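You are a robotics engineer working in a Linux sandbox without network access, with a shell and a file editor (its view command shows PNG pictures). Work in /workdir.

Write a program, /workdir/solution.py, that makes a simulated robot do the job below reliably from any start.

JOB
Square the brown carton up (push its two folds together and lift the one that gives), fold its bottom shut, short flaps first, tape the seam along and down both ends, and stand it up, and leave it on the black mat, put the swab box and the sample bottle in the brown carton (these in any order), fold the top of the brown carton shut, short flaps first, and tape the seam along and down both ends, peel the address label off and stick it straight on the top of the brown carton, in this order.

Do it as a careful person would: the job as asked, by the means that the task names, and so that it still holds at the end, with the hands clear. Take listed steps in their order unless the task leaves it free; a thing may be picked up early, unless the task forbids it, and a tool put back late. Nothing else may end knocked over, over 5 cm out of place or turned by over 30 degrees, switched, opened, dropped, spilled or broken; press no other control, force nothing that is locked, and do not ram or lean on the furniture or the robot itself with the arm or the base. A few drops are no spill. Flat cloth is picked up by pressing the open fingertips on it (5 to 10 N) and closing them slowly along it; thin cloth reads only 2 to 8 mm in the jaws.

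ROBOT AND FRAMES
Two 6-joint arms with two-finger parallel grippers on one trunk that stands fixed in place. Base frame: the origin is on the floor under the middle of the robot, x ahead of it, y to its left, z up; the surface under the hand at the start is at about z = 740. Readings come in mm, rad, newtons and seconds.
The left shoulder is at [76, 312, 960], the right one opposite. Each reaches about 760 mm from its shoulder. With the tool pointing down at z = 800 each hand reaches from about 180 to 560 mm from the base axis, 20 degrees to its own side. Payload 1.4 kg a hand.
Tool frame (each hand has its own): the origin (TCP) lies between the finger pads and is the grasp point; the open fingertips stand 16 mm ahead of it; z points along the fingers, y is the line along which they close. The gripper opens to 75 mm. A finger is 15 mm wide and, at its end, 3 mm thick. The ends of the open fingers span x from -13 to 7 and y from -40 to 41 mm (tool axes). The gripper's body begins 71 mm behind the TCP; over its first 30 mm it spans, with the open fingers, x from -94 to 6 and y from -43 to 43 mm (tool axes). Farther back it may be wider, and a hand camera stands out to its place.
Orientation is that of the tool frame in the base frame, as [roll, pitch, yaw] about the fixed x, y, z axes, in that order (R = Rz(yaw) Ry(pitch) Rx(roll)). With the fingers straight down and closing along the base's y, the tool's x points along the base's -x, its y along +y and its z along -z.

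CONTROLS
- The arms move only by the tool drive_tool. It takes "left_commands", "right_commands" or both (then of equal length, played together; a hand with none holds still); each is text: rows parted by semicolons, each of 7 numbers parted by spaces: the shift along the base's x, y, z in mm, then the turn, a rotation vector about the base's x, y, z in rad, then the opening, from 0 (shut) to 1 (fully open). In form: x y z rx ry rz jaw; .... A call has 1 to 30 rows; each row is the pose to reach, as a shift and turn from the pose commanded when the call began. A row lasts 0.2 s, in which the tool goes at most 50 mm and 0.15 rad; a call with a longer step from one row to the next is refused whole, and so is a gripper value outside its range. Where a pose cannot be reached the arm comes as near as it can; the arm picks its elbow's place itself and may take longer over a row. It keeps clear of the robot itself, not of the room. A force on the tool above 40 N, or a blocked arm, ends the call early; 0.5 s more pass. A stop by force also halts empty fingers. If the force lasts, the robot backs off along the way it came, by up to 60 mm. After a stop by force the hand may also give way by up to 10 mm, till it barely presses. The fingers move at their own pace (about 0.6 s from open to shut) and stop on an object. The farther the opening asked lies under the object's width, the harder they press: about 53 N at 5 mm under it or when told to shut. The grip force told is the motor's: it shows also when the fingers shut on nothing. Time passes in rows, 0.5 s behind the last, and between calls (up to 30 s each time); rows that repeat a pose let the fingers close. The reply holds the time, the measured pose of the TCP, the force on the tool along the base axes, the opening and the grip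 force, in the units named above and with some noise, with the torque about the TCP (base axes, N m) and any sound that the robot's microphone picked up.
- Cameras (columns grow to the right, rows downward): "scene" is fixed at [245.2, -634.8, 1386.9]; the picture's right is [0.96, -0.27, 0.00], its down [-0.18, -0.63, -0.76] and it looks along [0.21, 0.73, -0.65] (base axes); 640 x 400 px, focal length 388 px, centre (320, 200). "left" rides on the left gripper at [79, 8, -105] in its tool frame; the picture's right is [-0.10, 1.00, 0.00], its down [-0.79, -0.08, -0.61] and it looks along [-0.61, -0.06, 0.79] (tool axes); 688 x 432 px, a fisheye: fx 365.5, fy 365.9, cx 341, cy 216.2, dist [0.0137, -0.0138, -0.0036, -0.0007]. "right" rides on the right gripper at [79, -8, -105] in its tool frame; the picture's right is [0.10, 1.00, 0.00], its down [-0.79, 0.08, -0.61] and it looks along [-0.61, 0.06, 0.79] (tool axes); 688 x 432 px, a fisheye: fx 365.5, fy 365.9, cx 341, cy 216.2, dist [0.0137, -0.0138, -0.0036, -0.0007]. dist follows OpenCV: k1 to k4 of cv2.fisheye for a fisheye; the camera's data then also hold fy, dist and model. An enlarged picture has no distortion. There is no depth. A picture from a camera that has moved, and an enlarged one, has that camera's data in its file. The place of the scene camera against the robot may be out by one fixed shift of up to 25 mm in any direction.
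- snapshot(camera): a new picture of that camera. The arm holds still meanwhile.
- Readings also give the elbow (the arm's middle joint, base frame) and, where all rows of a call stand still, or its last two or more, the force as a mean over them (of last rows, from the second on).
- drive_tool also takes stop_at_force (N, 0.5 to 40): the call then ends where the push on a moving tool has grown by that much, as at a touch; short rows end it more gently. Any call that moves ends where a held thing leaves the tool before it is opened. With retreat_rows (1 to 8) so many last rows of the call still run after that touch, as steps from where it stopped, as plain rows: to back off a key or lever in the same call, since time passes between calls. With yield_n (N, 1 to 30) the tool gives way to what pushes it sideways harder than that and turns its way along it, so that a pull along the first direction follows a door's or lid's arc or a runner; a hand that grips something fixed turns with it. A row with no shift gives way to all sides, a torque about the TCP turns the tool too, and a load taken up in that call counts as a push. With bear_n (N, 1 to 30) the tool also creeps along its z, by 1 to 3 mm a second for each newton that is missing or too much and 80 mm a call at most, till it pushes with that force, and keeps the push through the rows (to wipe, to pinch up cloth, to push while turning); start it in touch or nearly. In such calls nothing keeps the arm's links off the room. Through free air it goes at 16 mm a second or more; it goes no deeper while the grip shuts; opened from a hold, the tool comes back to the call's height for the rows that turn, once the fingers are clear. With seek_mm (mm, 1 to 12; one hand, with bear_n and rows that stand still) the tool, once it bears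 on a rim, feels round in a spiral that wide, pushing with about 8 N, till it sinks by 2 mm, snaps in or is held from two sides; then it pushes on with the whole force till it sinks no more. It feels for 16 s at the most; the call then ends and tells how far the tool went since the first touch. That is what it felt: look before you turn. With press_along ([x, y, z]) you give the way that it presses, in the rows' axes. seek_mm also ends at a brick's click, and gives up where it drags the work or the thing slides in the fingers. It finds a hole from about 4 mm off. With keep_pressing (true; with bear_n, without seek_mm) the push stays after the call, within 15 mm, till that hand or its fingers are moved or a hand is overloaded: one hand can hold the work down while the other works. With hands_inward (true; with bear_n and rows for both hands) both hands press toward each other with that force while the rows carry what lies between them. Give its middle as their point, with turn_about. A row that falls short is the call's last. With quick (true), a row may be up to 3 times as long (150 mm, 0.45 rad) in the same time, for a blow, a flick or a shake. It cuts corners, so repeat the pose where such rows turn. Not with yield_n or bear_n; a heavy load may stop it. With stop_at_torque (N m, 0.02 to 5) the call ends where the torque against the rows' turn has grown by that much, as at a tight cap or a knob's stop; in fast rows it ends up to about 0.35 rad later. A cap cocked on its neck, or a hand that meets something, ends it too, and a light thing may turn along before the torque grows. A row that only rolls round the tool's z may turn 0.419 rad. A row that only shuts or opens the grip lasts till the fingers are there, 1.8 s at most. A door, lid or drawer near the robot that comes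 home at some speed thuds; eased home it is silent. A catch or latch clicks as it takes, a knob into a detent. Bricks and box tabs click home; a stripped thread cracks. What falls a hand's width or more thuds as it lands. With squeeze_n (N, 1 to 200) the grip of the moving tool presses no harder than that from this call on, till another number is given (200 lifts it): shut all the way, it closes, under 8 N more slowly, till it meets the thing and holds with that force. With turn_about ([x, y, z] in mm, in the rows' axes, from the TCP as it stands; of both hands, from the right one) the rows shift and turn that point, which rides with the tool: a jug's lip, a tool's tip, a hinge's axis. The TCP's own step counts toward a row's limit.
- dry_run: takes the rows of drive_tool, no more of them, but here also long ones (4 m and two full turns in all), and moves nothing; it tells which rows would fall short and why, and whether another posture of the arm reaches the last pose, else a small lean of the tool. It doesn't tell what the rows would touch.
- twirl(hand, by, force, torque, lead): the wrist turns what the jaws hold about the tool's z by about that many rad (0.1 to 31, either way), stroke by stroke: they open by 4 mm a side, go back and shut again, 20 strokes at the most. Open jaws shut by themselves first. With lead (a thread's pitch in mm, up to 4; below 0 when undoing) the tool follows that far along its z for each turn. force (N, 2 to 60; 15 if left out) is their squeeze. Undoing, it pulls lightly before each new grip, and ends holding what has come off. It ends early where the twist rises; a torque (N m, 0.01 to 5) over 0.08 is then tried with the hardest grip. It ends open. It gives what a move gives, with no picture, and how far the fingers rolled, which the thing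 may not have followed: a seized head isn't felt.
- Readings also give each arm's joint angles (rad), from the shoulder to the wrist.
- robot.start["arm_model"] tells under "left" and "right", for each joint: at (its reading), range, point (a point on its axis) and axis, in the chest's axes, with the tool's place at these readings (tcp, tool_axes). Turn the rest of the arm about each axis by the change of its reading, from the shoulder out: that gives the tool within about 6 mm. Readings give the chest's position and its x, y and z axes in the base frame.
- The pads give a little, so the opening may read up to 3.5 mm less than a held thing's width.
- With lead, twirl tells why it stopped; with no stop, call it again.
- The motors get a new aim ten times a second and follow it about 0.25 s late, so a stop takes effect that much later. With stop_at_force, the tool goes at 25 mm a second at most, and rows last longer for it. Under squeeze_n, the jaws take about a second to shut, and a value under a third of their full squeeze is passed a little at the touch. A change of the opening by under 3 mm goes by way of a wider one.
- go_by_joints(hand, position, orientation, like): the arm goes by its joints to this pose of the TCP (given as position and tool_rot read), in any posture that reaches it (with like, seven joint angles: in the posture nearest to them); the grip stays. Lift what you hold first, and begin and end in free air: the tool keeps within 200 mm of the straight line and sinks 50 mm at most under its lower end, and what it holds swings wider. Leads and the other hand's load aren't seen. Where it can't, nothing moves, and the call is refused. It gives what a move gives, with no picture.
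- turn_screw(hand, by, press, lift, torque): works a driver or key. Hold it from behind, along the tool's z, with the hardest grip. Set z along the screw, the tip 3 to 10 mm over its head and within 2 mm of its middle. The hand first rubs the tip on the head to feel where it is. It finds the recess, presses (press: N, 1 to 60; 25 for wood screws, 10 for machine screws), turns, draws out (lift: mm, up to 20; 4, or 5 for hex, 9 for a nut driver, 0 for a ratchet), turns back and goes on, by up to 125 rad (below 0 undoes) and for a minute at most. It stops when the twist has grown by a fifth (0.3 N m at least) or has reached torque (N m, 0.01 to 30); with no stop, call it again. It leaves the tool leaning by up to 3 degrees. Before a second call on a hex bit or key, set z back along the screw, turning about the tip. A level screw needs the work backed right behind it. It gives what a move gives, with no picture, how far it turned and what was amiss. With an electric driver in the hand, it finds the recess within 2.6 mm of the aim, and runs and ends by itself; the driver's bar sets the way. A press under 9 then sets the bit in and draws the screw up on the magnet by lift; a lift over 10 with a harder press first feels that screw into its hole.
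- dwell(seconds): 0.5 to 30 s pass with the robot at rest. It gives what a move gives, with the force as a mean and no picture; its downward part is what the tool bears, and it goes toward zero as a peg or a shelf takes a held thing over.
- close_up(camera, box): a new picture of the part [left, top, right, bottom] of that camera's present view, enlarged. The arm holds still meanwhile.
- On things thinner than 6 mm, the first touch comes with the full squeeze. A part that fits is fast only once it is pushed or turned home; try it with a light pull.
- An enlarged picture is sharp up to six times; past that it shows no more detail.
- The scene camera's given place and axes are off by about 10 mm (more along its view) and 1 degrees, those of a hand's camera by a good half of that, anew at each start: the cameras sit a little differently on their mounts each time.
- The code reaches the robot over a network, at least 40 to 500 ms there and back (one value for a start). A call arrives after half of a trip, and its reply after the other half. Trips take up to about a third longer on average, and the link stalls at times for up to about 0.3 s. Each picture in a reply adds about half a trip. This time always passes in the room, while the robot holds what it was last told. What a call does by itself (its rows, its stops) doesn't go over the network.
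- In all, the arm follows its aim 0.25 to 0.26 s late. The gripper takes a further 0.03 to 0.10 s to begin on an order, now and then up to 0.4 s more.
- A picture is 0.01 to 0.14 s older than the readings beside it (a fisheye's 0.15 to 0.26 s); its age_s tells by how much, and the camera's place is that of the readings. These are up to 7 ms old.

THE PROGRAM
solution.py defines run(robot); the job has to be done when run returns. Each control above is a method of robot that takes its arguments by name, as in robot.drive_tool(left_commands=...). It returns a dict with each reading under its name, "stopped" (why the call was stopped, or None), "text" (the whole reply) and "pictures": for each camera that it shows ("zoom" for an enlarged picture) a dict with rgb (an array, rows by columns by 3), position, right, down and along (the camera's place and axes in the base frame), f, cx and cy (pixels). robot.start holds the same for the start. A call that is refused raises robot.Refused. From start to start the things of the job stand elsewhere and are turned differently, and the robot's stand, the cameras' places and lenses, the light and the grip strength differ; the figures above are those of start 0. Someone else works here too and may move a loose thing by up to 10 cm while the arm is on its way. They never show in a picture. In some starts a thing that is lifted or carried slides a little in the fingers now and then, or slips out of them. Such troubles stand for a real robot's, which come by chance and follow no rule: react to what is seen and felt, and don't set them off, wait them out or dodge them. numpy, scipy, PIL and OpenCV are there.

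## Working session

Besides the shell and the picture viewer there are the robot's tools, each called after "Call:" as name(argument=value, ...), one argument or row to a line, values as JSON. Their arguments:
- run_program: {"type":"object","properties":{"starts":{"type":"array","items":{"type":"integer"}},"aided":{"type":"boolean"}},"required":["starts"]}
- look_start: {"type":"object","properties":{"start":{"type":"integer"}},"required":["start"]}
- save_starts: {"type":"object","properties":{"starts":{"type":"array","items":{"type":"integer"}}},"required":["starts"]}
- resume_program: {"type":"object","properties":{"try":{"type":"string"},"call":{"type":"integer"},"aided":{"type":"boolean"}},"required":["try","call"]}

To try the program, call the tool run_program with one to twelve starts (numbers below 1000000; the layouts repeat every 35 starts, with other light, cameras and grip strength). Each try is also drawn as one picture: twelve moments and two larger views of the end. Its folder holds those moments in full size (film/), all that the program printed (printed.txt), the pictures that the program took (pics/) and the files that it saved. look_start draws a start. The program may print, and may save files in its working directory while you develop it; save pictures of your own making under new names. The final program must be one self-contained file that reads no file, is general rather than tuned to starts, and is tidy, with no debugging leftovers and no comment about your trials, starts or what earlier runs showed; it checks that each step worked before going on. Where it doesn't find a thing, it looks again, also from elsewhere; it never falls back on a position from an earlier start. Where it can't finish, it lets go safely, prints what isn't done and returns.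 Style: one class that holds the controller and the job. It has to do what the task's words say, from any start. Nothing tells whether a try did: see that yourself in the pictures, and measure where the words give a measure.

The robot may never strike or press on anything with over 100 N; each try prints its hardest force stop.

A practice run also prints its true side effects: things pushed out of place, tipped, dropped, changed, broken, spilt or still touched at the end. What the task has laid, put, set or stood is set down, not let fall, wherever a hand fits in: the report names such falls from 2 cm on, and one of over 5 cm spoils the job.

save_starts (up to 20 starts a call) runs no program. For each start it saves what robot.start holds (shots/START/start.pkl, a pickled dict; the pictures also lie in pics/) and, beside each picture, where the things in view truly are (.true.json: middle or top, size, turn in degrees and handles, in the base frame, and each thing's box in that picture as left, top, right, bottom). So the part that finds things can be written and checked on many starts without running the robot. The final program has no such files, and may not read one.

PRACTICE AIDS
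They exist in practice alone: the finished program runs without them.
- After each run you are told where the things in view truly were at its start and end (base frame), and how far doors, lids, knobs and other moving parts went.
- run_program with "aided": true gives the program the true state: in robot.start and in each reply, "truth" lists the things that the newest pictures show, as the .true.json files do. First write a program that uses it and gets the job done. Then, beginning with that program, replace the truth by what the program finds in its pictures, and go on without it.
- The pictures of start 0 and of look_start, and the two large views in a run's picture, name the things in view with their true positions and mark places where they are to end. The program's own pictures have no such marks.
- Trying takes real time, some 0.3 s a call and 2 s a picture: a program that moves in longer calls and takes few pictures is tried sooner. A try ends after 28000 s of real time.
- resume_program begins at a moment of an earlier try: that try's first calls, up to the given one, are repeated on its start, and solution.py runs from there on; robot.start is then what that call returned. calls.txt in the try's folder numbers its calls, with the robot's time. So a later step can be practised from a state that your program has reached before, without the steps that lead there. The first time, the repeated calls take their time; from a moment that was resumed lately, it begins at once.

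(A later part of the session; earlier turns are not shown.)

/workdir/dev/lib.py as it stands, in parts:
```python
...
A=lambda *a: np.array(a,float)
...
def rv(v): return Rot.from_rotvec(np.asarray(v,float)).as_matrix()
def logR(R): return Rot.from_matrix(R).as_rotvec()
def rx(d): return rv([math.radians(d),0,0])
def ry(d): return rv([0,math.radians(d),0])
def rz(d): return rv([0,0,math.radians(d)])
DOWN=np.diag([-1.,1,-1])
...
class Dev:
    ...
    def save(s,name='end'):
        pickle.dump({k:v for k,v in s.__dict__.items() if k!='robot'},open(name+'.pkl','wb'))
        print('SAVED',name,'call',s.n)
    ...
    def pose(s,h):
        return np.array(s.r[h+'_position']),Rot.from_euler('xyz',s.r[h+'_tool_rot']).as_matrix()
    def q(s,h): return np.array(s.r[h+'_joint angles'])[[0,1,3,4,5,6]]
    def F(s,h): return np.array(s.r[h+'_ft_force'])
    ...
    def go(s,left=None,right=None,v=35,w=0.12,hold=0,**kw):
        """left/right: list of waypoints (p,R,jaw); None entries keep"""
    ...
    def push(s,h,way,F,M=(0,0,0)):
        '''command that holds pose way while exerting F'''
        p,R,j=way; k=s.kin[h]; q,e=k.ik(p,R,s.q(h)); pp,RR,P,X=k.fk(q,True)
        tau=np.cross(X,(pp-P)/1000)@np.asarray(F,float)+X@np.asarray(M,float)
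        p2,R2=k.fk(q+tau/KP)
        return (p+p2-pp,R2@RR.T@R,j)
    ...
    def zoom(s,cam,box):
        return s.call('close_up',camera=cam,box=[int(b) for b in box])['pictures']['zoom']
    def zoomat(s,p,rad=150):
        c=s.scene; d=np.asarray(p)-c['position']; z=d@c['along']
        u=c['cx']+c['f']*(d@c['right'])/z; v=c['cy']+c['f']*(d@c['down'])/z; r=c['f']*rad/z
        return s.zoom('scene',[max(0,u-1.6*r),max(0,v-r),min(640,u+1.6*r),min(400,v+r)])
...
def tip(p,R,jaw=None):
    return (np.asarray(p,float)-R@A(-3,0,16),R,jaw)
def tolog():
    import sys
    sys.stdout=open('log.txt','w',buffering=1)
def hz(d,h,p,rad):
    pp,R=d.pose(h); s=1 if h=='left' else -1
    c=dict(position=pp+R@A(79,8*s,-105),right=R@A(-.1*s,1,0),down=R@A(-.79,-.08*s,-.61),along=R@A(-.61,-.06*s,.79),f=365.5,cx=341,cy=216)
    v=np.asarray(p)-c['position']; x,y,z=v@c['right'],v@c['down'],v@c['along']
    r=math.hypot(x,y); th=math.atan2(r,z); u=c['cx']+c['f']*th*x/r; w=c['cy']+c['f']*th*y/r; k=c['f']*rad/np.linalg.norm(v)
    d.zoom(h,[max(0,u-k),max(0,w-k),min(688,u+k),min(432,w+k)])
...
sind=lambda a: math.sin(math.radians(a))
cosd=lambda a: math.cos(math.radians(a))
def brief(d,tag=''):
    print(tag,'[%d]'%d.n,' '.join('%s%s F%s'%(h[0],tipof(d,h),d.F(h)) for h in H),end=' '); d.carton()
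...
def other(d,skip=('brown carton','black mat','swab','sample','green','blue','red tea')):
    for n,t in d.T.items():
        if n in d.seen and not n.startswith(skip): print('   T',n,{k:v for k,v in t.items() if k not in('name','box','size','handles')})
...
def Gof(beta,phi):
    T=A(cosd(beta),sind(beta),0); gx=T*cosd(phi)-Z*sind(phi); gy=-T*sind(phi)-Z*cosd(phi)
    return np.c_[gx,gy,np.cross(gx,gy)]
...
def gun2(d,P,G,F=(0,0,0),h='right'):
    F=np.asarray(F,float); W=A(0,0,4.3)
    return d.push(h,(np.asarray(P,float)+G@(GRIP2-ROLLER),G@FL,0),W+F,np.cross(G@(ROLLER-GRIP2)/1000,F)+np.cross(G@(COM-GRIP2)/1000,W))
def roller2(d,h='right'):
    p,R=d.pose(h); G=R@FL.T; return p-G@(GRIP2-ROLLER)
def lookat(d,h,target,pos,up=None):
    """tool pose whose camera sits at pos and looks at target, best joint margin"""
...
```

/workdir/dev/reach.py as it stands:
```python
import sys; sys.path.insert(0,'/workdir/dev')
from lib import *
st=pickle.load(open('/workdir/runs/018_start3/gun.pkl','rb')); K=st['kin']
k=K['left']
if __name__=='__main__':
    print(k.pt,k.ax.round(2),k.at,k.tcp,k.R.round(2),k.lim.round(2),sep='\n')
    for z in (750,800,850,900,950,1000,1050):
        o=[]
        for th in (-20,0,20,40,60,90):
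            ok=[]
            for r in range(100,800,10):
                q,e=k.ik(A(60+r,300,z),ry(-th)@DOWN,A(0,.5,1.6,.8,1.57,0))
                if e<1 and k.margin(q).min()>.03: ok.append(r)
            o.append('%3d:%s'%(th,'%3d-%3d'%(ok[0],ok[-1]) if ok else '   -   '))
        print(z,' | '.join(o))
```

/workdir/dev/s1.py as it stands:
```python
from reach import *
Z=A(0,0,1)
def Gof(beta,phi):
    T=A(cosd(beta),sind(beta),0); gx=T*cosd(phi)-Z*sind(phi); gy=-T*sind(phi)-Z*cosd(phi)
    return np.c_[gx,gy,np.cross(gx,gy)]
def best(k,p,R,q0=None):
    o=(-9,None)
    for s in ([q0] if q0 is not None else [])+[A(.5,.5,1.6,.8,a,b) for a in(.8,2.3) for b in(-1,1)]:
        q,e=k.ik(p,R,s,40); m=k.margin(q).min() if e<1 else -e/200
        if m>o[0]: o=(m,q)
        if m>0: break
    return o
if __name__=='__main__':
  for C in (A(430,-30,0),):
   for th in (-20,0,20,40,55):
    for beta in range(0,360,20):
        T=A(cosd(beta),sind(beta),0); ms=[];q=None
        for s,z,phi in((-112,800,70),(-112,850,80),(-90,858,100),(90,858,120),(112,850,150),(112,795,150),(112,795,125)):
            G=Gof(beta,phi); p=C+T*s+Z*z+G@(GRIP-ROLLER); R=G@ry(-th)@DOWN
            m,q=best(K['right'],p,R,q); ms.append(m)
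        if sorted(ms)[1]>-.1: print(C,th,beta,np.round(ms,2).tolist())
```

Call:
resume_program(
  try="runs/021_start3",
  call=16,
  aided=true,
)

```text
start 3: the program crashed; ended at 94 s after 26 calls; force stops 0; side effects: tape gun is still touched; picture: runs/023_start3/film.png
truly, at the start (base frame, mm): brown carton middle [380.0, 70.0, 744.0], turned -90.0 degrees; black mat top [385.0, 0.0, 742.0], turned -90.0 degrees; swab box middle [307.0, 259.0, 760.0], turned 50.0 degrees; brown carton inside top [335.0, 70.0, 815.0], turned -90.0 degrees; sample bottle middle [425.0, 329.0, 777.0], turned 29.0 degrees; address label middle [540.0, 275.0, 815.0], turned -90.0 degrees; brown carton back bottom flap middle [294.0, -70.0, 753.0], turned to 0.0 degrees (shut 90.0, open 0.0); brown carton front bottom flap middle [294.0, 70.0, 744.0], turned to 0.0 degrees (shut 90.0, open 0.0); brown carton right bottom flap middle [298.0, -100.0, 746.0], turned to -0.0 degrees (shut 90.0, open 0.0); brown carton left bottom flap middle [298.0, 100.0, 750.0], turned to 0.0 degrees (shut 90.0, open 0.0); brown carton back wall middle [380.0, -70.0, 753.0], turned to 178.0 degrees (shut 90.0, open 0.0); brown carton right wall middle [380.0, -100.0, 746.0], turned to 2.0 degrees (shut 90.0, open 0.0); brown carton left wall middle [380.0, 100.0, 750.0], turned to 2.0 degrees (shut 90.0, open 0.0); brown carton back top flap middle [466.0, -70.0, 753.0], turned to 0.0 degrees (shut 90.0, open 0.0); brown carton left top flap middle [462.0, 100.0, 750.0], turned to 0.0 degrees (shut 90.0, open 0.0); brown carton right top flap middle [462.0, -100.0, 746.0], turned to -0.0 degrees (shut 90.0, open 0.0)
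truly, at the end (base frame, mm): brown carton middle [380.0, 70.0, 744.0], turned -90.0 degrees; black mat top [385.0, 0.0, 742.0], turned -90.0 degrees; swab box middle [307.0, 259.0, 760.0], turned 50.0 degrees; brown carton inside top [335.0, 70.0, 815.0], turned -90.0 degrees; sample bottle middle [425.0, 329.0, 777.0], turned 29.0 degrees; address label middle [540.0, 275.0, 815.0], turned -90.0 degrees; red tape gun middle [424.0, -143.0, 894.0], turned 138.0 degrees; brown carton right top flap middle [462.0, -100.0, 746.0], turned to 0.0 degrees (shut 90.0, open 0.0); brown carton back top flap middle [466.0, -70.0, 753.0], turned to 0.0 degrees (shut 90.0, open 0.0); brown carton right wall middle [380.0, -100.0, 746.0], turned to 2.0 degrees (shut 90.0, open 0.0); brown carton back wall middle [380.0, -70.0, 753.0], turned to 178.0 degrees (shut 90.0, open 0.0); brown carton right bottom flap middle [298.0, -100.0, 746.0], turned to 0.1 degrees (shut 90.0, open 0.0); brown carton back bottom flap middle [294.0, -70.0, 753.0], turned to 0.0 degrees (shut 90.0, open 0.0); brown carton left bottom flap middle [298.0, 100.0, 750.0], turned to 0.0 degrees (shut 90.0, open 0.0); brown carton left wall middle [380.0, 100.0, 750.0], turned to 2.0 degrees (shut 90.0, open 0.0); brown carton front bottom flap middle [294.0, 70.0, 744.0], turned to 0.1 degrees (shut 90.0, open 0.0)
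truly, parts that move: brown carton back bottom flap turns from 90 (shut) to 0 (open) degrees: 0 at the start, 0 to 0 on the way, 0 at the end; brown carton front bottom flap turns from 90 (shut) to 0 (open) degrees: 0 at the start, 0 to 0.1 on the way, 0.1 at the end; brown carton right bottom flap turns from 90 (shut) to 0 (open) degrees: -0 at the start, -0 to 0.1 on the way, 0.1 at the end; brown carton left bottom flap turns from 90 (shut) to 0 (open) degrees: 0 at the start, 0 to 0 on the way, 0 at the end; brown carton back wall turns from 90 (shut) to 0 (open) degrees: 178 at the start, 178 to 178 on the way, 178 at the end; brown carton right wall turns from 90 (shut) to 0 (open) degrees: 2 at the start, 2 to 2 on the way, 2 at the end; brown carton left wall turns from 90 (shut) to 0 (open) degrees: 2 at the start, 2 to 2 on the way, 2 at the end; brown carton back top flap turns from 90 (shut) to 0 (open) degrees: 0 at the start, 0 to 0 on the way, 0 at the end
Traceback (most recent call last):
  File "solution.py", line 11, in run
    mv(0,40,phi,0); mv(0,8,phi,0); mv(0,0,phi,F,v=5)
                    ~~^^^^^^^^^^^
  File "solution.py", line 9, in mv
    d.go(right=gun2(d,P+T*s+Z*z,Gof(B,phi),-Z*F+T*Ft),hold=2,**k); r=roller2(d)-P; print(phi,F,'s %.1f z %.1f'%(r@T,r[2]),'F along %.1f up %.1f'%(d.F('right')@T,d.F('right')[2]),d.q('right'))
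    ~~~~^^^^^^^^^^^^^^^^^^^^^^^^^^^^^^^^^^^^^^^^^^^^^^^^^^^^^^^^^
  File "/workdir/dev/lib.py", line 121, in go
    if r['stopped']=='reach' and getattr(s,'strict',1): raise RuntimeError('reach')
                                                        ^^^^^^^^^^^^^^^^^^^^^^^^^^^
RuntimeError: reach
```

```bash
cd /workdir; W=150 C=3 S=.8 K=5 ./last
```

```text
/workdir/runs/023_start3
150 0 s -2.0 z 39.8 F along -4.0 up -1.8 [ 1.3  0.7  2.  -1.2  2.5 -1. ]
150 0 s -0.6 z 7.2 F along -2.2 up -3.2 [ 1.3  0.8  2.  -1.3  2.5 -1. ]
150 12 s 6.1 z -6.2 F along -0.4 up 9.4 [ 1.3  0.9  2.  -1.3  2.5 -1. ]
150 12 s 41.6 z -7.5 F along -0.3 up 7.8 [ 1.3  0.9  1.9 -1.2  2.5 -1. ]
150 0 s 44.4 z 11.9 F along 1.3 up -4.6 [ 1.3  0.9  1.8 -1.2  2.6 -1.1]
120 0 s -5.7 z 3.5 F along 20.9 up -22.8 [ 1.1  0.3  2.3 -0.8  2.1 -0.6]
120 0 s 4.0 z -9.3 F along 15.3 up -8.5 [ 1.1  0.4  2.4 -1.   2.1 -0.6]
120 22 s -11.9 z -23.1 F along 1.1 up 10.2 [ 1.1  0.5  2.4 -1.1  2.3 -0.5]
120 22 s 8.6 z -23.8 F along -3.0 up 10.9 [ 1.2  0.5  2.3 -1.   2.4 -0.5]
120 0 s 46.1 z 12.8 F along -0.4 up -5.0 [ 1.2  0.5  2.2 -1.1  2.4 -0.5]
85 0 s -0.7 z 43.3 F along -0.2 up -2.6 [ 0.7  0.   2.6 -1.1  1.9  0.1]
85 0 s -2.0 z 10.4 F along 0.7 up -1.9 [ 0.7  0.2  2.7 -1.3  1.9  0.1]
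85 12 s -11.7 z -9.5 F along -0.1 up 6.1 [ 0.7  0.2  2.7 -1.3  1.9  0. ]
85 12 s 25.9 z -8.6 F along -2.0 up 5.4 [ 0.8  0.2  2.6 -1.3  2.   0.1]
85 0 s 46.3 z 12.2 F along -0.2 up -3.9 [ 0.8  0.2  2.6 -1.2  2.1  0.1]
68 0 s -1.2 z 43.1 F along -0.2 up -5.5 [ 0.5  0.1  2.7 -1.2  1.7  0.4]
68 0 s 0.2 z 11.6 F along -1.1 up -2.2 [ 0.5  0.2  2.7 -1.4  1.7  0.4]
68 12 s -10.0 z -12.5 F along -0.4 up 5.8 [ 0.5  0.3  2.8 -1.5  1.7  0.3]
68 12 s 24.8 z -12.2 F along -2.3 up 5.3 [ 0.6  0.3  2.7 -1.5  1.8  0.3]
68 0 s 46.4 z 14.1 F along -0.2 up -6.8 [ 0.6  0.3  2.7 -1.4  1.8  0.4]
54 0 s -0.6 z 42.6 F along -0.1 up -4.8 [ 0.3  0.3  2.8 -1.5  1.5  0.6]
   [42] right hand out of reach, approached as far as the arm can: row 1 (row 1: joint 4 at its end (1 is at the shoulder); short by 30.0 mm and 0.0 r
```

View /workdir/view/a.png

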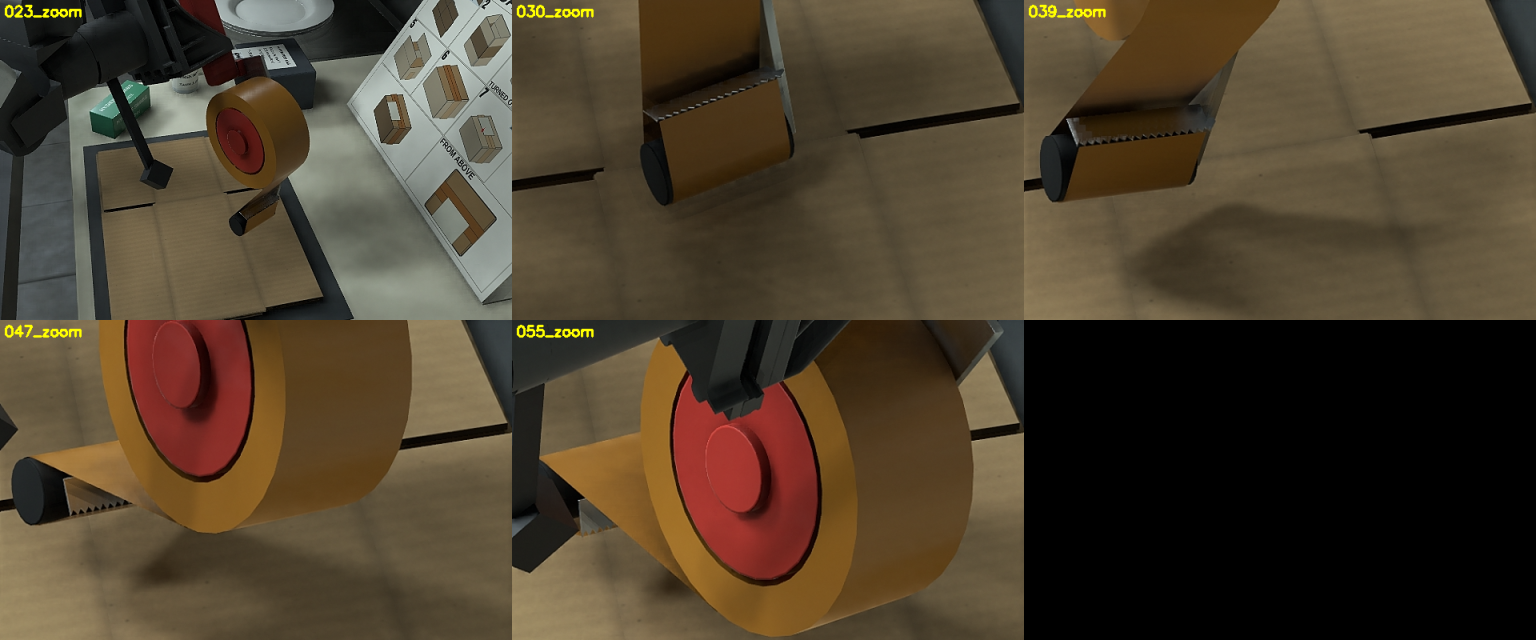

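```bash
cd /workdir; cat >> dev/lib.py <<'E'
def gunway(d,P,G,F=(0,0,0),h='right'):
    P0,G0,F0=getattr(d,'gs',None) or (roller2(d,h),d.pose(h)[1]@FL.T,np.zeros(3))
    r=logR(G@G0.T); n=max(1,int(np.ceil(np.linalg.norm(r)/.1))); F=np.asarray(F,float); P=np.asarray(P,float)
    d.gs=(P,G,F)
    return [gun2(d,P0+(P-P0)*f,rv(r*f)@G0,F0+(F-F0)*f,h) for f in np.arange(1,n+1)/n]
E
cat > solution.py <<'E'
import sys; sys.path.insert(0,'/workdir/dev')
from lib import *
def run(robot):
    tolog()
    d=Dev(robot,'/workdir/runs/021_start3/hang.pkl')
    d.zoom('scene',[395,95,545,235])
    B=130
    T=A(cosd(B),sind(B),0); P=A(450,30,765)
    def mv(s,z,phi,F,Ft=0,roll=0,hold=2,**k):
        d.go(right=gunway(d,P+T*s+Z*z,rv(T*math.radians(roll))@Gof(B,phi),-Z*F+T*Ft),hold=hold,**k); r=roller2(d)-P; t=d.T['red tape gun']
        print(phi,F,'s %.1f z %.1f'%(r@T,r[2]),'F along %.1f up %.1f'%(d.F('right')@T,d.F('right')[2]),d.q('right'),t['yaw'],t['tilt'],t['foot_top_z'])
    d.go(left=lookat(d,'left',P+T*10,P+A(90,130,80)))
    mv(0,40,80,0); mv(0,8,80,0); mv(0,0,80,10,v=5); hz(d,'left',P,60)
    for r in (-5,5,0): mv(0,0,80,14,roll=r,v=5,hold=8)
    mv(15,0,80,14,2,v=1.5); hz(d,'left',P,60)
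    mv(15,0,58,10,v=8); hz(d,'left',P,60)
    mv(15,0,48,10,v=8,hold=10); hz(d,'left',P,60)
    mv(40,0,52,10,2,v=3); mv(50,0,75,10,2,v=5); hz(d,'left',P,60)
    other(d)
E
```

```text
(no output)
```

Call:
resume_program(
  try="runs/021_start3",
  call=16,
  aided=true,
)

```text
start 3: the program ran to its end; ended at 85 s after 18 calls; force stops 0; side effects: tape gun is still touched; picture: runs/024_start3/film.png
truly, at the start (base frame, mm): brown carton middle [380.0, 70.0, 744.0], turned -90.0 degrees; black mat top [385.0, 0.0, 742.0], turned -90.0 degrees; swab box middle [307.0, 259.0, 760.0], turned 50.0 degrees; brown carton inside top [335.0, 70.0, 815.0], turned -90.0 degrees; sample bottle middle [425.0, 329.0, 777.0], turned 29.0 degrees; address label middle [540.0, 275.0, 815.0], turned -90.0 degrees; brown carton back bottom flap middle [294.0, -70.0, 753.0], turned to 0.0 degrees (shut 90.0, open 0.0); brown carton front bottom flap middle [294.0, 70.0, 744.0], turned to 0.0 degrees (shut 90.0, open 0.0); brown carton right bottom flap middle [298.0, -100.0, 746.0], turned to -0.0 degrees (shut 90.0, open 0.0); brown carton left bottom flap middle [298.0, 100.0, 750.0], turned to 0.0 degrees (shut 90.0, open 0.0); brown carton back wall middle [380.0, -70.0, 753.0], turned to 178.0 degrees (shut 90.0, open 0.0); brown carton right wall middle [380.0, -100.0, 746.0], turned to 2.0 degrees (shut 90.0, open 0.0); brown carton left wall middle [380.0, 100.0, 750.0], turned to 2.0 degrees (shut 90.0, open 0.0); brown carton back top flap middle [466.0, -70.0, 753.0], turned to 0.0 degrees (shut 90.0, open 0.0); brown carton left top flap middle [462.0, 100.0, 750.0], turned to 0.0 degrees (shut 90.0, open 0.0); brown carton right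 top flap middle [462.0, -100.0, 746.0], turned to -0.0 degrees (shut 90.0, open 0.0)
truly, at the end (base frame, mm): brown carton middle [380.0, 70.0, 744.0], turned -90.0 degrees; black mat top [385.0, 0.0, 742.0], turned -90.0 degrees; swab box middle [307.0, 259.0, 760.0], turned 50.0 degrees; brown carton inside top [335.0, 70.0, 815.0], turned -90.0 degrees; sample bottle middle [425.0, 329.0, 777.0], turned 29.0 degrees; address label middle [540.0, 275.0, 815.0], turned -90.0 degrees; brown carton left top flap middle [462.0, 100.0, 750.0], turned to 0.0 degrees (shut 90.0, open 0.0); brown carton front top flap middle [466.0, 70.0, 744.0], turned to 0.1 degrees (shut 90.0, open 0.0); red tape gun middle [457.0, -48.0, 874.0], turned -174.0 degrees; brown carton left wall middle [380.0, 100.0, 750.0], turned to 2.0 degrees (shut 90.0, open 0.0); brown carton back top flap middle [466.0, -70.0, 752.0], turned to 0.5 degrees (shut 90.0, open 0.0); brown carton left bottom flap middle [297.0, 100.0, 750.0], turned to 0.0 degrees (shut 90.0, open 0.0); brown carton back wall middle [379.0, -70.0, 752.0], turned to 178.0 degrees (shut 90.0, open 0.0); brown carton front bottom flap middle [293.0, 70.0, 744.0], turned to 0.1 degrees (shut 90.0, open 0.0); brown carton right top flap middle [462.0, -100.0, 746.0], turned to -0.0 degrees (shut 90.0, open 0.0); brown carton right wall middle [379.0, -100.0, 746.0], turned to 2.0 degrees (shut 90.0, open 0.0)
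truly, parts that move: brown carton back bottom flap turns from 90 (shut) to 0 (open) degrees: 0 at the start, 0 to 0 on the way, 0 at the end; brown carton front bottom flap turns from 90 (shut) to 0 (open) degrees: 0 at the start, 0 to 0.1 on the way, 0.1 at the end; brown carton right bottom flap turns from 90 (shut) to 0 (open) degrees: -0 at the start, -0 to -0 on the way, -0 at the end; brown carton left bottom flap turns from 90 (shut) to 0 (open) degrees: 0 at the start, 0 to 0 on the way, 0 at the end; brown carton back wall turns from 90 (shut) to 0 (open) degrees: 178 at the start, 178 to 178 on the way, 178 at the end; brown carton right wall turns from 90 (shut) to 0 (open) degrees: 2 at the start, 2 to 2 on the way, 2 at the end; brown carton left wall turns from 90 (shut) to 0 (open) degrees: 2 at the start, 2 to 2 on the way, 2 at the end; brown carton back top flap turns from 90 (shut) to 0 (open) degrees: 0 at the start, 0 to 0.5 on the way, 0.5 at the end
```

```bash
cd /workdir; W=150 C=3 S=.75 K=6 ./last
```

```text
/workdir/runs/024_start3
80 0 s -8.4 z 42.1 F along -0.1 up 0.5 [ 0.5  0.3  2.3 -1.   1.4  0.2] 177.0 82 [776.0, 1102.0]
80 0 s -5.4 z 18.7 F along -0.4 up 2.4 [ 0.5  0.4  2.3 -1.2  1.4  0.2] -178.0 80 [753.0, 1080.0]
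80 10 s -6.7 z -4.9 F along -0.5 up 7.4 [ 0.5  0.4  2.3 -1.2  1.4  0.1] -168.0 75 [735.0, 1061.0]
80 14 s -10.1 z -5.8 F along 0.2 up 11.5 [ 0.5  0.5  2.4 -1.4  1.4  0.1] -175.0 79 [737.0, 1063.0]
80 14 s -9.1 z -13.4 F along 0.2 up 8.3 [ 0.5  0.4  2.2 -1.   1.4  0.1] -155.0 65 [736.0, 1051.0]
80 14 s -11.6 z -11.9 F along 0.2 up 9.4 [ 0.5  0.4  2.3 -1.1  1.4  0.1] -157.0 69 [736.0, 1056.0]
80 14 s 11.1 z -16.1 F along -1.8 up 6.7 [ 0.5  0.4  2.3 -1.1  1.4  0.1] -158.0 65 [732.0, 1049.0]
58 10 s 5.8 z -17.5 F along 1.0 up 5.4 [ 0.3  0.7  2.2 -1.3  1.2  0.5] 175.0 66 [695.0, 1017.0]
48 10 s 3.0 z -15.5 F along 0.8 up 7.9 [ 0.3  0.8  2.2 -1.4  1.1  0.6] 170.0 69 [685.0, 1000.0]
52 10 s 29.9 z -17.6 F along -3.1 up 2.8 [ 0.3  0.7  2.2 -1.4  1.2  0.6] 172.0 66 [688.0, 1003.0]
75 10 s 20.6 z -26.4 F along -12.1 up 0.0 [ 0.6  0.5  2.3 -1.1  1.6  0.3] -174.0 56 [721.0, 1027.0]
   T address label {'centre': [540.0, 275.0, 815.0], 'yaw': -90.0, 'tilt': 0, 'foot_top_z': [814.0, 816.0]}
   T red tape gun {'centre': [457.0, -48.0, 874.0], 'yaw': -174.0, 'tilt': 56, 'foot_top_z': [721.0, 1027.0]}
```

View /workdir/view/a.png

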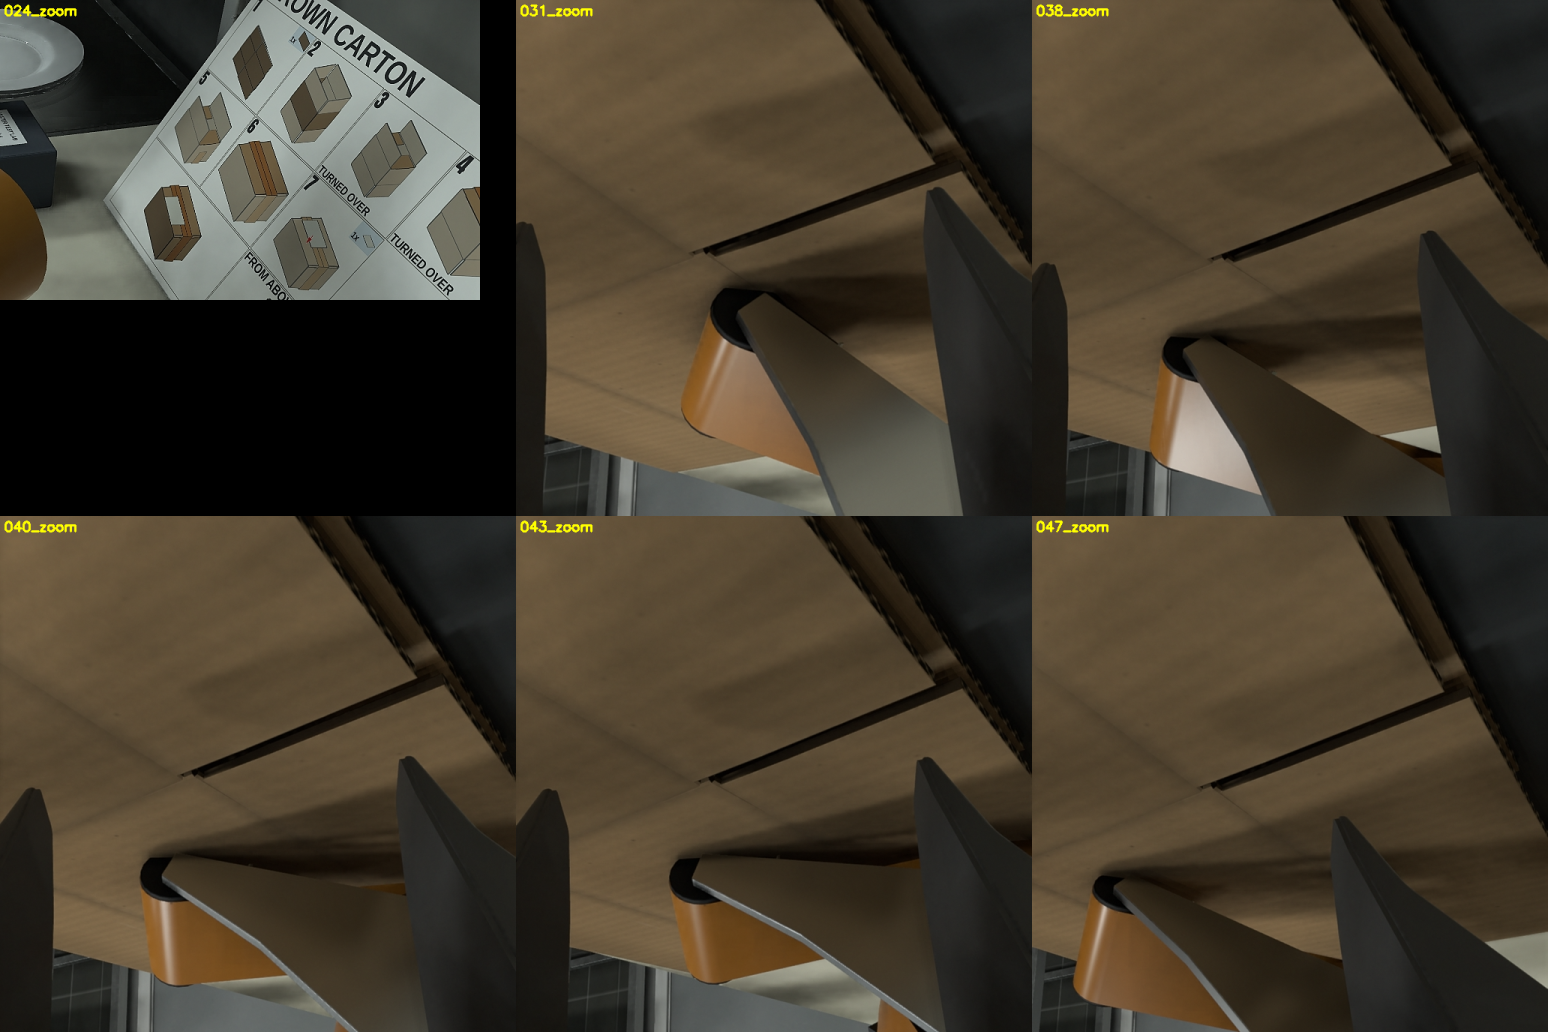

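```bash
cd /workdir; cat > solution.py <<'E'
import sys; sys.path.insert(0,'/workdir/dev')
from lib import *
def run(robot):
    tolog()
    d=Dev(robot,'/workdir/runs/021_start3/hang.pkl')
    B=130
    T=A(cosd(B),sind(B),0); P=A(420,30,765)
    def mv(s,z,phi,F,Ft=0,roll=0,hold=2,**k):
        d.go(right=gunway(d,P+T*s+Z*z,rv(T*math.radians(roll))@Gof(B,phi),-Z*F+T*Ft),hold=hold,**k); r=roller2(d)-P; t=d.T['red tape gun']
        print(phi,F,'s %.1f z %.1f'%(r@T,r[2]),'F along %.1f up %.1f'%(d.F('right')@T,d.F('right')[2]),d.q('right'),t['yaw'],t['tilt'],t['foot_top_z'])
    def see(s):
        mv(s,14,95,0,v=5); d.zoomat(P+T*20,60)
    mv(0,40,100,0); mv(0,8,100,0); mv(0,0,100,10,v=5)
    for r in (-3,3,0): mv(0,0,100,14,roll=r,v=5,hold=8)
    mv(15,0,100,14,2,v=1); mv(40,0,100,14,2,v=4); see(45)
    mv(0,14,62,0); mv(0,0,62,8,v=5); mv(0,0,54,10,v=4); mv(0,0,48,10,v=4,hold=10)
    mv(15,0,52,10,2,v=2);  mv(40,0,56,10,2,v=4); see(45)
    other(d)
E
```

```text
(no output)
```

Call:
resume_program(
  try="runs/021_start3",
  call=16,
  aided=true,
)

```text
start 3: the program ran to its end; ended at 97 s after 19 calls; force stops 0; side effects: tape gun is still touched; picture: runs/025_start3/film.png
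truly, at the start (base frame, mm): brown carton middle [380.0, 70.0, 744.0], turned -90.0 degrees; black mat top [385.0, 0.0, 742.0], turned -90.0 degrees; swab box middle [307.0, 259.0, 760.0], turned 50.0 degrees; brown carton inside top [335.0, 70.0, 815.0], turned -90.0 degrees; sample bottle middle [425.0, 329.0, 777.0], turned 29.0 degrees; address label middle [540.0, 275.0, 815.0], turned -90.0 degrees; brown carton back bottom flap middle [294.0, -70.0, 753.0], turned to 0.0 degrees (shut 90.0, open 0.0); brown carton front bottom flap middle [294.0, 70.0, 744.0], turned to 0.0 degrees (shut 90.0, open 0.0); brown carton right bottom flap middle [298.0, -100.0, 746.0], turned to -0.0 degrees (shut 90.0, open 0.0); brown carton left bottom flap middle [298.0, 100.0, 750.0], turned to 0.0 degrees (shut 90.0, open 0.0); brown carton back wall middle [380.0, -70.0, 753.0], turned to 178.0 degrees (shut 90.0, open 0.0); brown carton right wall middle [380.0, -100.0, 746.0], turned to 2.0 degrees (shut 90.0, open 0.0); brown carton left wall middle [380.0, 100.0, 750.0], turned to 2.0 degrees (shut 90.0, open 0.0); brown carton back top flap middle [466.0, -70.0, 753.0], turned to 0.0 degrees (shut 90.0, open 0.0); brown carton left top flap middle [462.0, 100.0, 750.0], turned to 0.0 degrees (shut 90.0, open 0.0); brown carton right top flap middle [462.0, -100.0, 746.0], turned to -0.0 degrees (shut 90.0, open 0.0)
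truly, at the end (base frame, mm): brown carton middle [380.0, 70.0, 744.0], turned -90.0 degrees; black mat top [385.0, 0.0, 742.0], turned -90.0 degrees; swab box middle [307.0, 259.0, 760.0], turned 50.0 degrees; brown carton inside top [335.0, 70.0, 815.0], turned -90.0 degrees; sample bottle middle [425.0, 329.0, 777.0], turned 29.0 degrees; address label middle [540.0, 275.0, 815.0], turned -90.0 degrees; red tape gun middle [410.0, 35.0, 921.0], turned -75.0 degrees; brown carton left wall middle [380.0, 100.0, 750.0], turned to 2.0 degrees (shut 90.0, open 0.0); brown carton left top flap middle [462.0, 100.0, 750.0], turned to 0.0 degrees (shut 90.0, open 0.0); brown carton front top flap middle [466.0, 70.0, 744.0], turned to 0.1 degrees (shut 90.0, open 0.0); brown carton left bottom flap middle [298.0, 100.0, 750.0], turned to 0.0 degrees (shut 90.0, open 0.0); brown carton front bottom flap middle [294.0, 70.0, 744.0], turned to 0.0 degrees (shut 90.0, open 0.0); brown carton back wall middle [380.0, -70.0, 753.0], turned to 178.0 degrees (shut 90.0, open 0.0); brown carton back top flap middle [466.0, -70.0, 753.0], turned to 0.0 degrees (shut 90.0, open 0.0); brown carton back bottom flap middle [294.0, -70.0, 753.0], turned to 0.0 degrees (shut 90.0, open 0.0); brown carton right wall middle [380.0, -100.0, 746.0], turned to 2.0 degrees (shut 90.0, open 0.0)
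truly, parts that move: brown carton back bottom flap turns from 90 (shut) to 0 (open) degrees: 0 at the start, 0 to 0 on the way, 0 at the end; brown carton front bottom flap turns from 90 (shut) to 0 (open) degrees: 0 at the start, 0 to 0 on the way, 0 at the end; brown carton right bottom flap turns from 90 (shut) to 0 (open) degrees: -0 at the start, -0 to -0 on the way, -0 at the end; brown carton left bottom flap turns from 90 (shut) to 0 (open) degrees: 0 at the start, 0 to 0 on the way, 0 at the end; brown carton back wall turns from 90 (shut) to 0 (open) degrees: 178 at the start, 178 to 178 on the way, 178 at the end; brown carton right wall turns from 90 (shut) to 0 (open) degrees: 2 at the start, 2 to 2 on the way, 2 at the end; brown carton left wall turns from 90 (shut) to 0 (open) degrees: 2 at the start, 2 to 2 on the way, 2 at the end; brown carton back top flap turns from 90 (shut) to 0 (open) degrees: 0 at the start, 0 to 0 on the way, 0 at the end
```

```bash
cd /workdir; W=150 C=3 S=.9 K=2 ./last
```

```text
/workdir/runs/025_start3
100 0 s 1.1 z 41.3 F along -0.1 up -2.4 [ 0.8  0.2  2.4 -1.   1.7 -0.2] -59.0 88 [789.0, 1115.0]
100 0 s 1.0 z 8.1 F along -0.4 up -2.9 [ 0.8  0.3  2.4 -1.1  1.7 -0.2] -59.0 88 [756.0, 1082.0]
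100 10 s -0.1 z -0.3 F along 0.1 up 7.0 [ 0.8  0.3  2.4 -1.2  1.7 -0.2] -54.0 89 [752.0, 1077.0]
100 14 s 1.4 z -2.9 F along -0.1 up 10.8 [ 0.8  0.4  2.5 -1.3  1.7 -0.2] -37.0 93 [751.0, 1078.0]
100 14 s -0.1 z -1.7 F along 0.1 up 7.4 [ 0.8  0.3  2.4 -1.1  1.7 -0.2] -67.0 87 [751.0, 1078.0]
100 14 s 1.0 z -2.6 F along -0.2 up 7.7 [ 0.8  0.3  2.4 -1.2  1.7 -0.2] -55.0 89 [752.0, 1077.0]
100 14 s 27.5 z -2.7 F along -1.7 up 8.9 [ 0.8  0.3  2.4 -1.2  1.7 -0.1] -55.0 89 [752.0, 1074.0]
100 14 s 55.9 z -2.3 F along -1.9 up 7.8 [ 0.9  0.3  2.4 -1.2  1.8 -0.1] -58.0 89 [751.0, 1073.0]
95 0 s 46.1 z 13.1 F along 0.3 up -4.9 [ 0.9  0.3  2.4 -1.1  1.7 -0.1] -67.0 88 [761.0, 1080.0]
62 0 s 0.3 z 14.9 F along 1.0 up -4.0 [ 0.3  0.5  2.4 -1.3  1.2  0.5] 133.0 89 [714.0, 1045.0]
62 8 s -4.6 z 1.0 F along -0.3 up 6.3 [ 0.3  0.6  2.4 -1.4  1.2  0.5] 131.0 90 [706.0, 1037.0]
54 10 s -8.1 z -1.2 F along 1.4 up 7.2 [ 0.3  0.7  2.3 -1.4  1.2  0.6] 130.0 90 [694.0, 1019.0]
48 10 s -9.5 z -2.5 F along 1.6 up 8.0 [ 0.2  0.7  2.3 -1.5  1.1  0.7] 130.0 90 [685.0, 1001.0]
52 10 s 16.3 z -2.1 F along -0.8 up 3.6 [ 0.3  0.7  2.3 -1.4  1.2  0.7] 133.0 88 [686.0, 1007.0]
56 10 s 43.8 z -2.5 F along -1.1 up 3.8 [ 0.4  0.6  2.4 -1.4  1.3  0.6] 134.0 88 [691.0, 1017.0]
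95 0 s 45.3 z 13.5 F along 0.1 up -3.2 [ 0.9  0.3  2.4 -1.1  1.7 -0.1] -75.0 88 [761.0, 1080.0]
   T address label {'centre': [540.0, 275.0, 815.0], 'yaw': -90.0, 'tilt': 0, 'foot_top_z': [814.0, 816.0]}
   T red tape gun {'centre': [410.0, 35.0, 921.0], 'yaw': -75.0, 'tilt': 88, 'foot_top_z': [761.0, 1080.0]}
```

View /workdir/view/a.png

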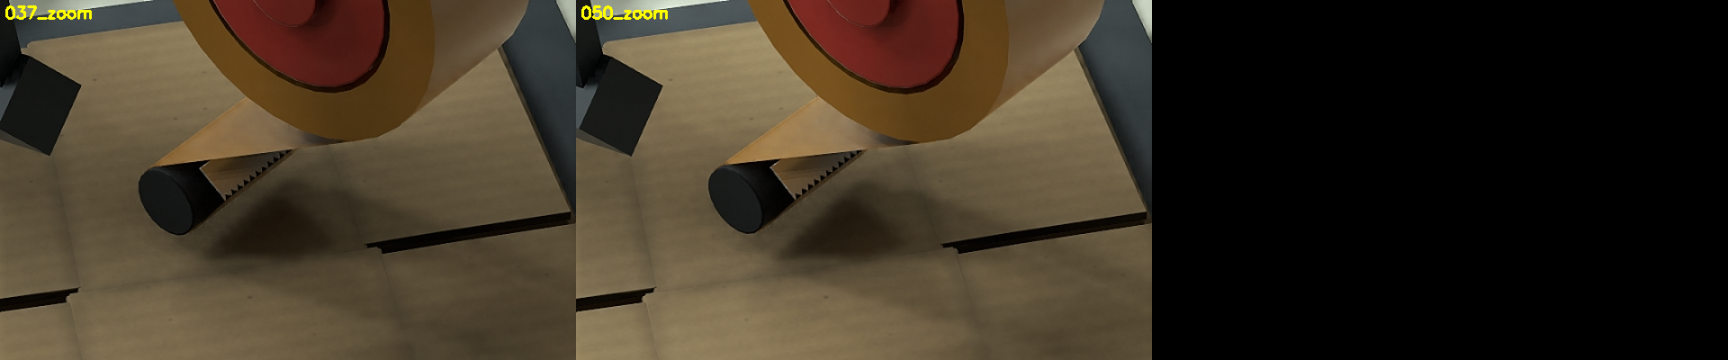

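```bash
cd /workdir
cat > dev/s3.py <<'E'
from s1 import *
for tilt in (45,60,75):
  for z in (815,875):
    for C in (A(380,0,z),A(430,-50,z),A(470,-110,z)):
        o=[]
        for h,s in(('left',1),('right',-1)):
            ok=[];q=None
            for pit in range(-60,130,10):
                R=ry(-pit)@rx(-s*tilt)@DOWN; p=tip(C+A(0,s*103,0),R)[0]
                m,q=best(K[h],p,R,q)
                if m>.15: ok.append(pit)
            o.append('%s %s'%(h,(ok[0],ok[-1],len(ok)) if ok else None))
        print(tilt,C,o)
E
cd dev; python3 s3.py
```

```text
45 [380.   0. 815.] ['left (-40, 60, 11)', 'right (-40, 60, 11)']
45 [430. -50. 815.] ['left (-30, 60, 10)', 'right (-20, 60, 9)']
45 [ 470. -110.  815.] ['left (-20, 70, 10)', 'right (-10, 70, 9)']
45 [380.   0. 875.] ['left (-30, 70, 11)', 'right (-30, 70, 11)']
45 [430. -50. 875.] ['left (-20, 70, 10)', 'right (-20, 70, 10)']
45 [ 470. -110.  875.] ['left (-20, 80, 11)', 'right (0, 80, 9)']
60 [380.   0. 815.] ['left (-40, 60, 11)', 'right (-40, 60, 11)']
60 [430. -50. 815.] ['left (-40, 60, 11)', 'right (-20, 70, 10)']
60 [ 470. -110.  815.] ['left (-30, 70, 11)', 'right (-10, 80, 10)']
60 [380.   0. 875.] ['left (-40, 70, 12)', 'right (-40, 70, 12)']
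60 [430. -50. 875.] ['left (-40, 70, 12)', 'right (-20, 80, 11)']
60 [ 470. -110.  875.] ['left (-30, 80, 12)', 'right (0, 80, 9)']
75 [380.   0. 815.] ['left (-50, 60, 12)', 'right (-50, 60, 12)']
75 [430. -50. 815.] ['left (-40, 60, 11)', 'right (-20, 60, 9)']
75 [ 470. -110.  815.] ['left (-40, 70, 12)', 'right (10, 40, 4)']
75 [380.   0. 875.] ['left (-50, 70, 13)', 'right (-50, 70, 13)']
75 [430. -50. 875.] ['left (-40, 80, 13)', 'right (-20, 60, 9)']
75 [ 470. -110.  875.] ['left (-40, 90, 14)', 'right (20, 40, 3)']
```

```bash
cd /workdir; cat > solution.py <<'E'
import sys; sys.path.insert(0,'/workdir/dev')
from lib import *
SG={'left':1,'right':-1}
def pinch(d,C,half,pit,F,yaw=0,tilt=58):
    Y=rz(yaw)@A(0,1,0); o={}
    for h,s in SG.items():
        R=rz(yaw)@ry(-pit)@rx(-s*tilt)@DOWN
        o[h]=d.push(h,tip(C+s*Y*half,R,0),-s*Y*F)
    return o
def both(d,L,**k): return d.go(left=[x['left'] for x in L],right=[x['right'] for x in L],**k)
def run(robot):
    tolog()
    d=Dev(robot,'/workdir/runs/014_start3/held.pkl')
    C=A(380,63,817)
    both(d,[pinch(d,C+A(0,0,110),135,20,0),pinch(d,C+A(0,0,50),125,55,0),pinch(d,C,118,55,0)]); brief(d)
    both(d,[pinch(d,C,103,55,0),pinch(d,C,103,55,7)],v=6,hold=2); brief(d); d.zoomat(C,170)
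    E=A(430,-20,0); L=[]
    for f in np.linspace(0,1,10):
        th=80*f; z=742+121*sind(th)+73*cosd(th)+12
        L.append(pinch(d,A(*(C+(E-C)*f)[:2],z),103,55-th,7))
    both(d,L[:5],v=15,w=.08,hold=1); brief(d)
    both(d,L[5:],v=15,w=.08,hold=1); brief(d); d.zoomat(E+Z*860,170)
    both(d,[pinch(d,E+Z*861,103,-25,7)],v=5,hold=2); brief(d)
    both(d,[pinch(d,E+Z*861,103,-25,0),pinch(d,E+Z*861,125,-25,0)],v=8,hold=2); brief(d); d.zoomat(E+Z*860,170)
    for n in d.T:
        if 'flap' in n or 'wall' in n: print(n,d.T[n]['centre'])
    d.save('stood')
E
```

```text
(no output)
```

Call:
resume_program(
  try="runs/014_start3",
  call=38,
  aided=true,
)

```text
start 3: the program ran to its end; ended at 116 s after 9 calls; force stops 0; side effects: none; picture: runs/026_start3/film.png
truly, at the start (base frame, mm): brown carton middle [380.0, 70.0, 744.0], turned -90.0 degrees; black mat top [385.0, 0.0, 742.0], turned -90.0 degrees; swab box middle [307.0, 259.0, 760.0], turned 50.0 degrees; brown carton inside top [335.0, 70.0, 815.0], turned -90.0 degrees; sample bottle middle [425.0, 329.0, 777.0], turned 29.0 degrees; address label middle [540.0, 275.0, 815.0], turned -90.0 degrees; brown carton back bottom flap middle [294.0, -70.0, 753.0], turned to 0.0 degrees (shut 90.0, open 0.0); brown carton front bottom flap middle [294.0, 70.0, 744.0], turned to 0.0 degrees (shut 90.0, open 0.0); brown carton right bottom flap middle [298.0, -100.0, 746.0], turned to -0.0 degrees (shut 90.0, open 0.0); brown carton left bottom flap middle [298.0, 100.0, 750.0], turned to 0.0 degrees (shut 90.0, open 0.0); brown carton back wall middle [380.0, -70.0, 753.0], turned to 178.0 degrees (shut 90.0, open 0.0); brown carton right wall middle [380.0, -100.0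, 746.0], turned to 2.0 degrees (shut 90.0, open 0.0); brown carton left wall middle [380.0, 100.0, 750.0], turned to 2.0 degrees (shut 90.0, open 0.0); brown carton back top flap middle [466.0, -70.0, 753.0], turned to 0.0 degrees (shut 90.0, open 0.0); brown carton left top flap middle [462.0, 100.0, 750.0], turned to 0.0 degrees (shut 90.0, open 0.0); brown carton right top flap middle [462.0, -100.0, 746.0], turned to -0.0 degrees (shut 90.0, open 0.0)
truly, at the end (base frame, mm): brown carton middle [346.0, -20.0, 863.0], turned -90.0 degrees; swab box middle [307.0, 261.0, 760.0], turned 49.0 degrees; brown carton inside top [417.0, -19.0, 908.0], turned -90.0 degrees; sample bottle middle [425.0, 329.0, 777.0], turned 29.0 degrees; address label middle [540.0, 275.0, 815.0], turned -90.0 degrees; brown carton right wall middle [418.0, -121.0, 863.0], turned to 89.8 degrees (shut 90.0, open 0.0); brown carton left wall middle [417.0, 82.0, 863.0], turned to 89.8 degrees (shut 90.0, open 0.0); brown carton left bottom flap middle [417.0, 82.0, 946.0], turned to 1.3 degrees (shut 90.0, open 0.0); brown carton right bottom flap middle [418.0, -121.0, 946.0], turned to 0.0 degrees (shut 90.0, open 0.0); brown carton right top flap middle [418.0, -121.0, 781.0], turned to 0.3 degrees (shut 90.0, open 0.0); brown carton left top flap middle [417.0, 82.0, 781.0], turned to 1.3 degrees (shut 90.0, open 0.0); brown carton back wall middle [489.0, -19.0, 863.0], turned to 90.2 degrees (shut 90.0, open 0.0); red tape gun middle [414.0, -296.0, 769.0], turned 10.0 degrees; brown carton back bottom flap middle [489.0, -19.0, 950.0], turned to 0.0 degrees (shut 90.0, open 0.0); brown carton back top flap middle [490.0, -19.0, 777.0], turned to -1.4 degrees (shut 90.0, open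 0.0); brown carton front bottom flap middle [346.0, -20.0, 950.0], turned to 0.2 degrees (shut 90.0, open 0.0)
truly, parts that move: brown carton back bottom flap turns from 90 (shut) to 0 (open) degrees: 0 at the start, 0 to 0 on the way, 0 at the end; brown carton front bottom flap turns from 90 (shut) to 0 (open) degrees: 0 at the start, 0 to 0.2 on the way, 0.2 at the end; brown carton right bottom flap turns from 90 (shut) to 0 (open) degrees: -0 at the start, -0 to -0 on the way, 0 at the end; brown carton left bottom flap turns from 90 (shut) to 0 (open) degrees: 0 at the start, 0 to 1.3 on the way, 1.3 at the end; brown carton back wall turns from 90 (shut) to 0 (open) degrees: 178 at the start, 89.9 to 178 on the way, 90.2 at the end; brown carton right wall turns from 90 (shut) to 0 (open) degrees: 2 at the start, 2 to 90.1 on the way, 89.8 at the end; brown carton left wall turns from 90 (shut) to 0 (open) degrees: 2 at the start, 2 to 90.1 on the way, 89.8 at the end; brown carton back top flap turns from 90 (shut) to 0 (open) degrees: 0 at the start, -1.7 to 0 on the way, -1.4 at the end
```

```bash
cd /workdir; W=250 C=3 S=.8 K=3 ./last
```

```text
/workdir/runs/026_start3
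   [39] the left forearm leant on something, up to 21 N
   [39] stopped in row 11 (left hand): the arm was blocked; the commanded pose is now the measured one
 [39] l[393.5 194.9 931.4] F[-3.1 -4.4  0.1] r[379.5 -73.2 926. ] F[-2.2 -0.5  0. ]  carton ([380.0, 69.0, 744.0], -90.0, 0, '') BBF=0 BTF=-1 BW=94 FBF=0 FTF=0 LBF=1 LTF=1 LW=85 RBF=0 RTF=0 RW=85
   [40] the left forearm leant on something, up to 11 N
 [40] l[379.1 167.2 817.7] F[-0.9  8.4  2.9] r[381.5 -38.7 819.9] F[-1.  -8.2  2.5]  carton ([381.0, 70.0, 744.0], -90.0, 0, '') BBF=0 BTF=-1 BW=94 FBF=0 FTF=0 LBF=1 LTF=1 LW=85 RBF=0 RTF=0 RW=85
 [42] l[399.6 130.4 883.4] F[-0.2  6.4 -0.8] r[403.2 -76.5 884.1] F[ 0.9 -5.7  1. ]  carton ([355.0, 28.0, 818.0], -90.0, 36, '') BBF=0 BTF=-1 BW=91 FBF=0 FTF=0 LBF=1 LTF=1 LW=88 RBF=0 RTF=0 RW=88
 [43] l[427.6  84.3 884.4] F[-3.4  5.4 -0.4] r[ 430.6 -122.3  884.2] F[-2.8 -4.2 -0.2]  carton ([348.0, -19.0, 863.0], -90.0, 80, '') BBF=0 BTF=-1 BW=90 FBF=0 FTF=0 LBF=1 LTF=1 LW=89 RBF=0 RTF=0 RW=89
 [45] l[427.2  83.4 870.8] F[ 1.1 10.3  6.3] r[ 430.2 -121.8  868.4] F[ 0.4 -9.5  5. ]  carton ([346.0, -20.0, 863.0], -90.0, 90, '') BBF=0 BTF=-1 BW=89 FBF=0 FTF=1 LBF=1 LTF=1 LW=90 RBF=0 RTF=0 RW=90
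 [46] l[429.1 106.2 860.3] F[-3.1 -1.3  1.1] r[ 430.5 -144.   860.3] F[-2.8  1.3  1. ]  carton ([346.0, -20.0, 863.0], -90.0, 90, '') BBF=0 BTF=-1 BW=90 FBF=0 FTF~1 LBF=1 LTF=1 LW=89 RBF=0 RTF=0 RW=89
brown carton back bottom flap [489.0, -19.0, 950.0]
brown carton front bottom flap [346.0, -20.0, 950.0]
brown carton right bottom flap [418.0, -121.0, 946.0]
brown carton left bottom flap [417.0, 82.0, 946.0]
brown carton back wall [489.0, -19.0, 863.0]
brown carton right wall [418.0, -121.0, 863.0]
brown carton left wall [417.0, 82.0, 863.0]
brown carton back top flap [490.0, -19.0, 777.0]
brown carton left top flap [417.0, 82.0, 781.0]
brown carton right top flap [418.0, -121.0, 781.0]
brown carton front top flap [347.0, -20.0, 777.0]
SAVED stood call 47
```

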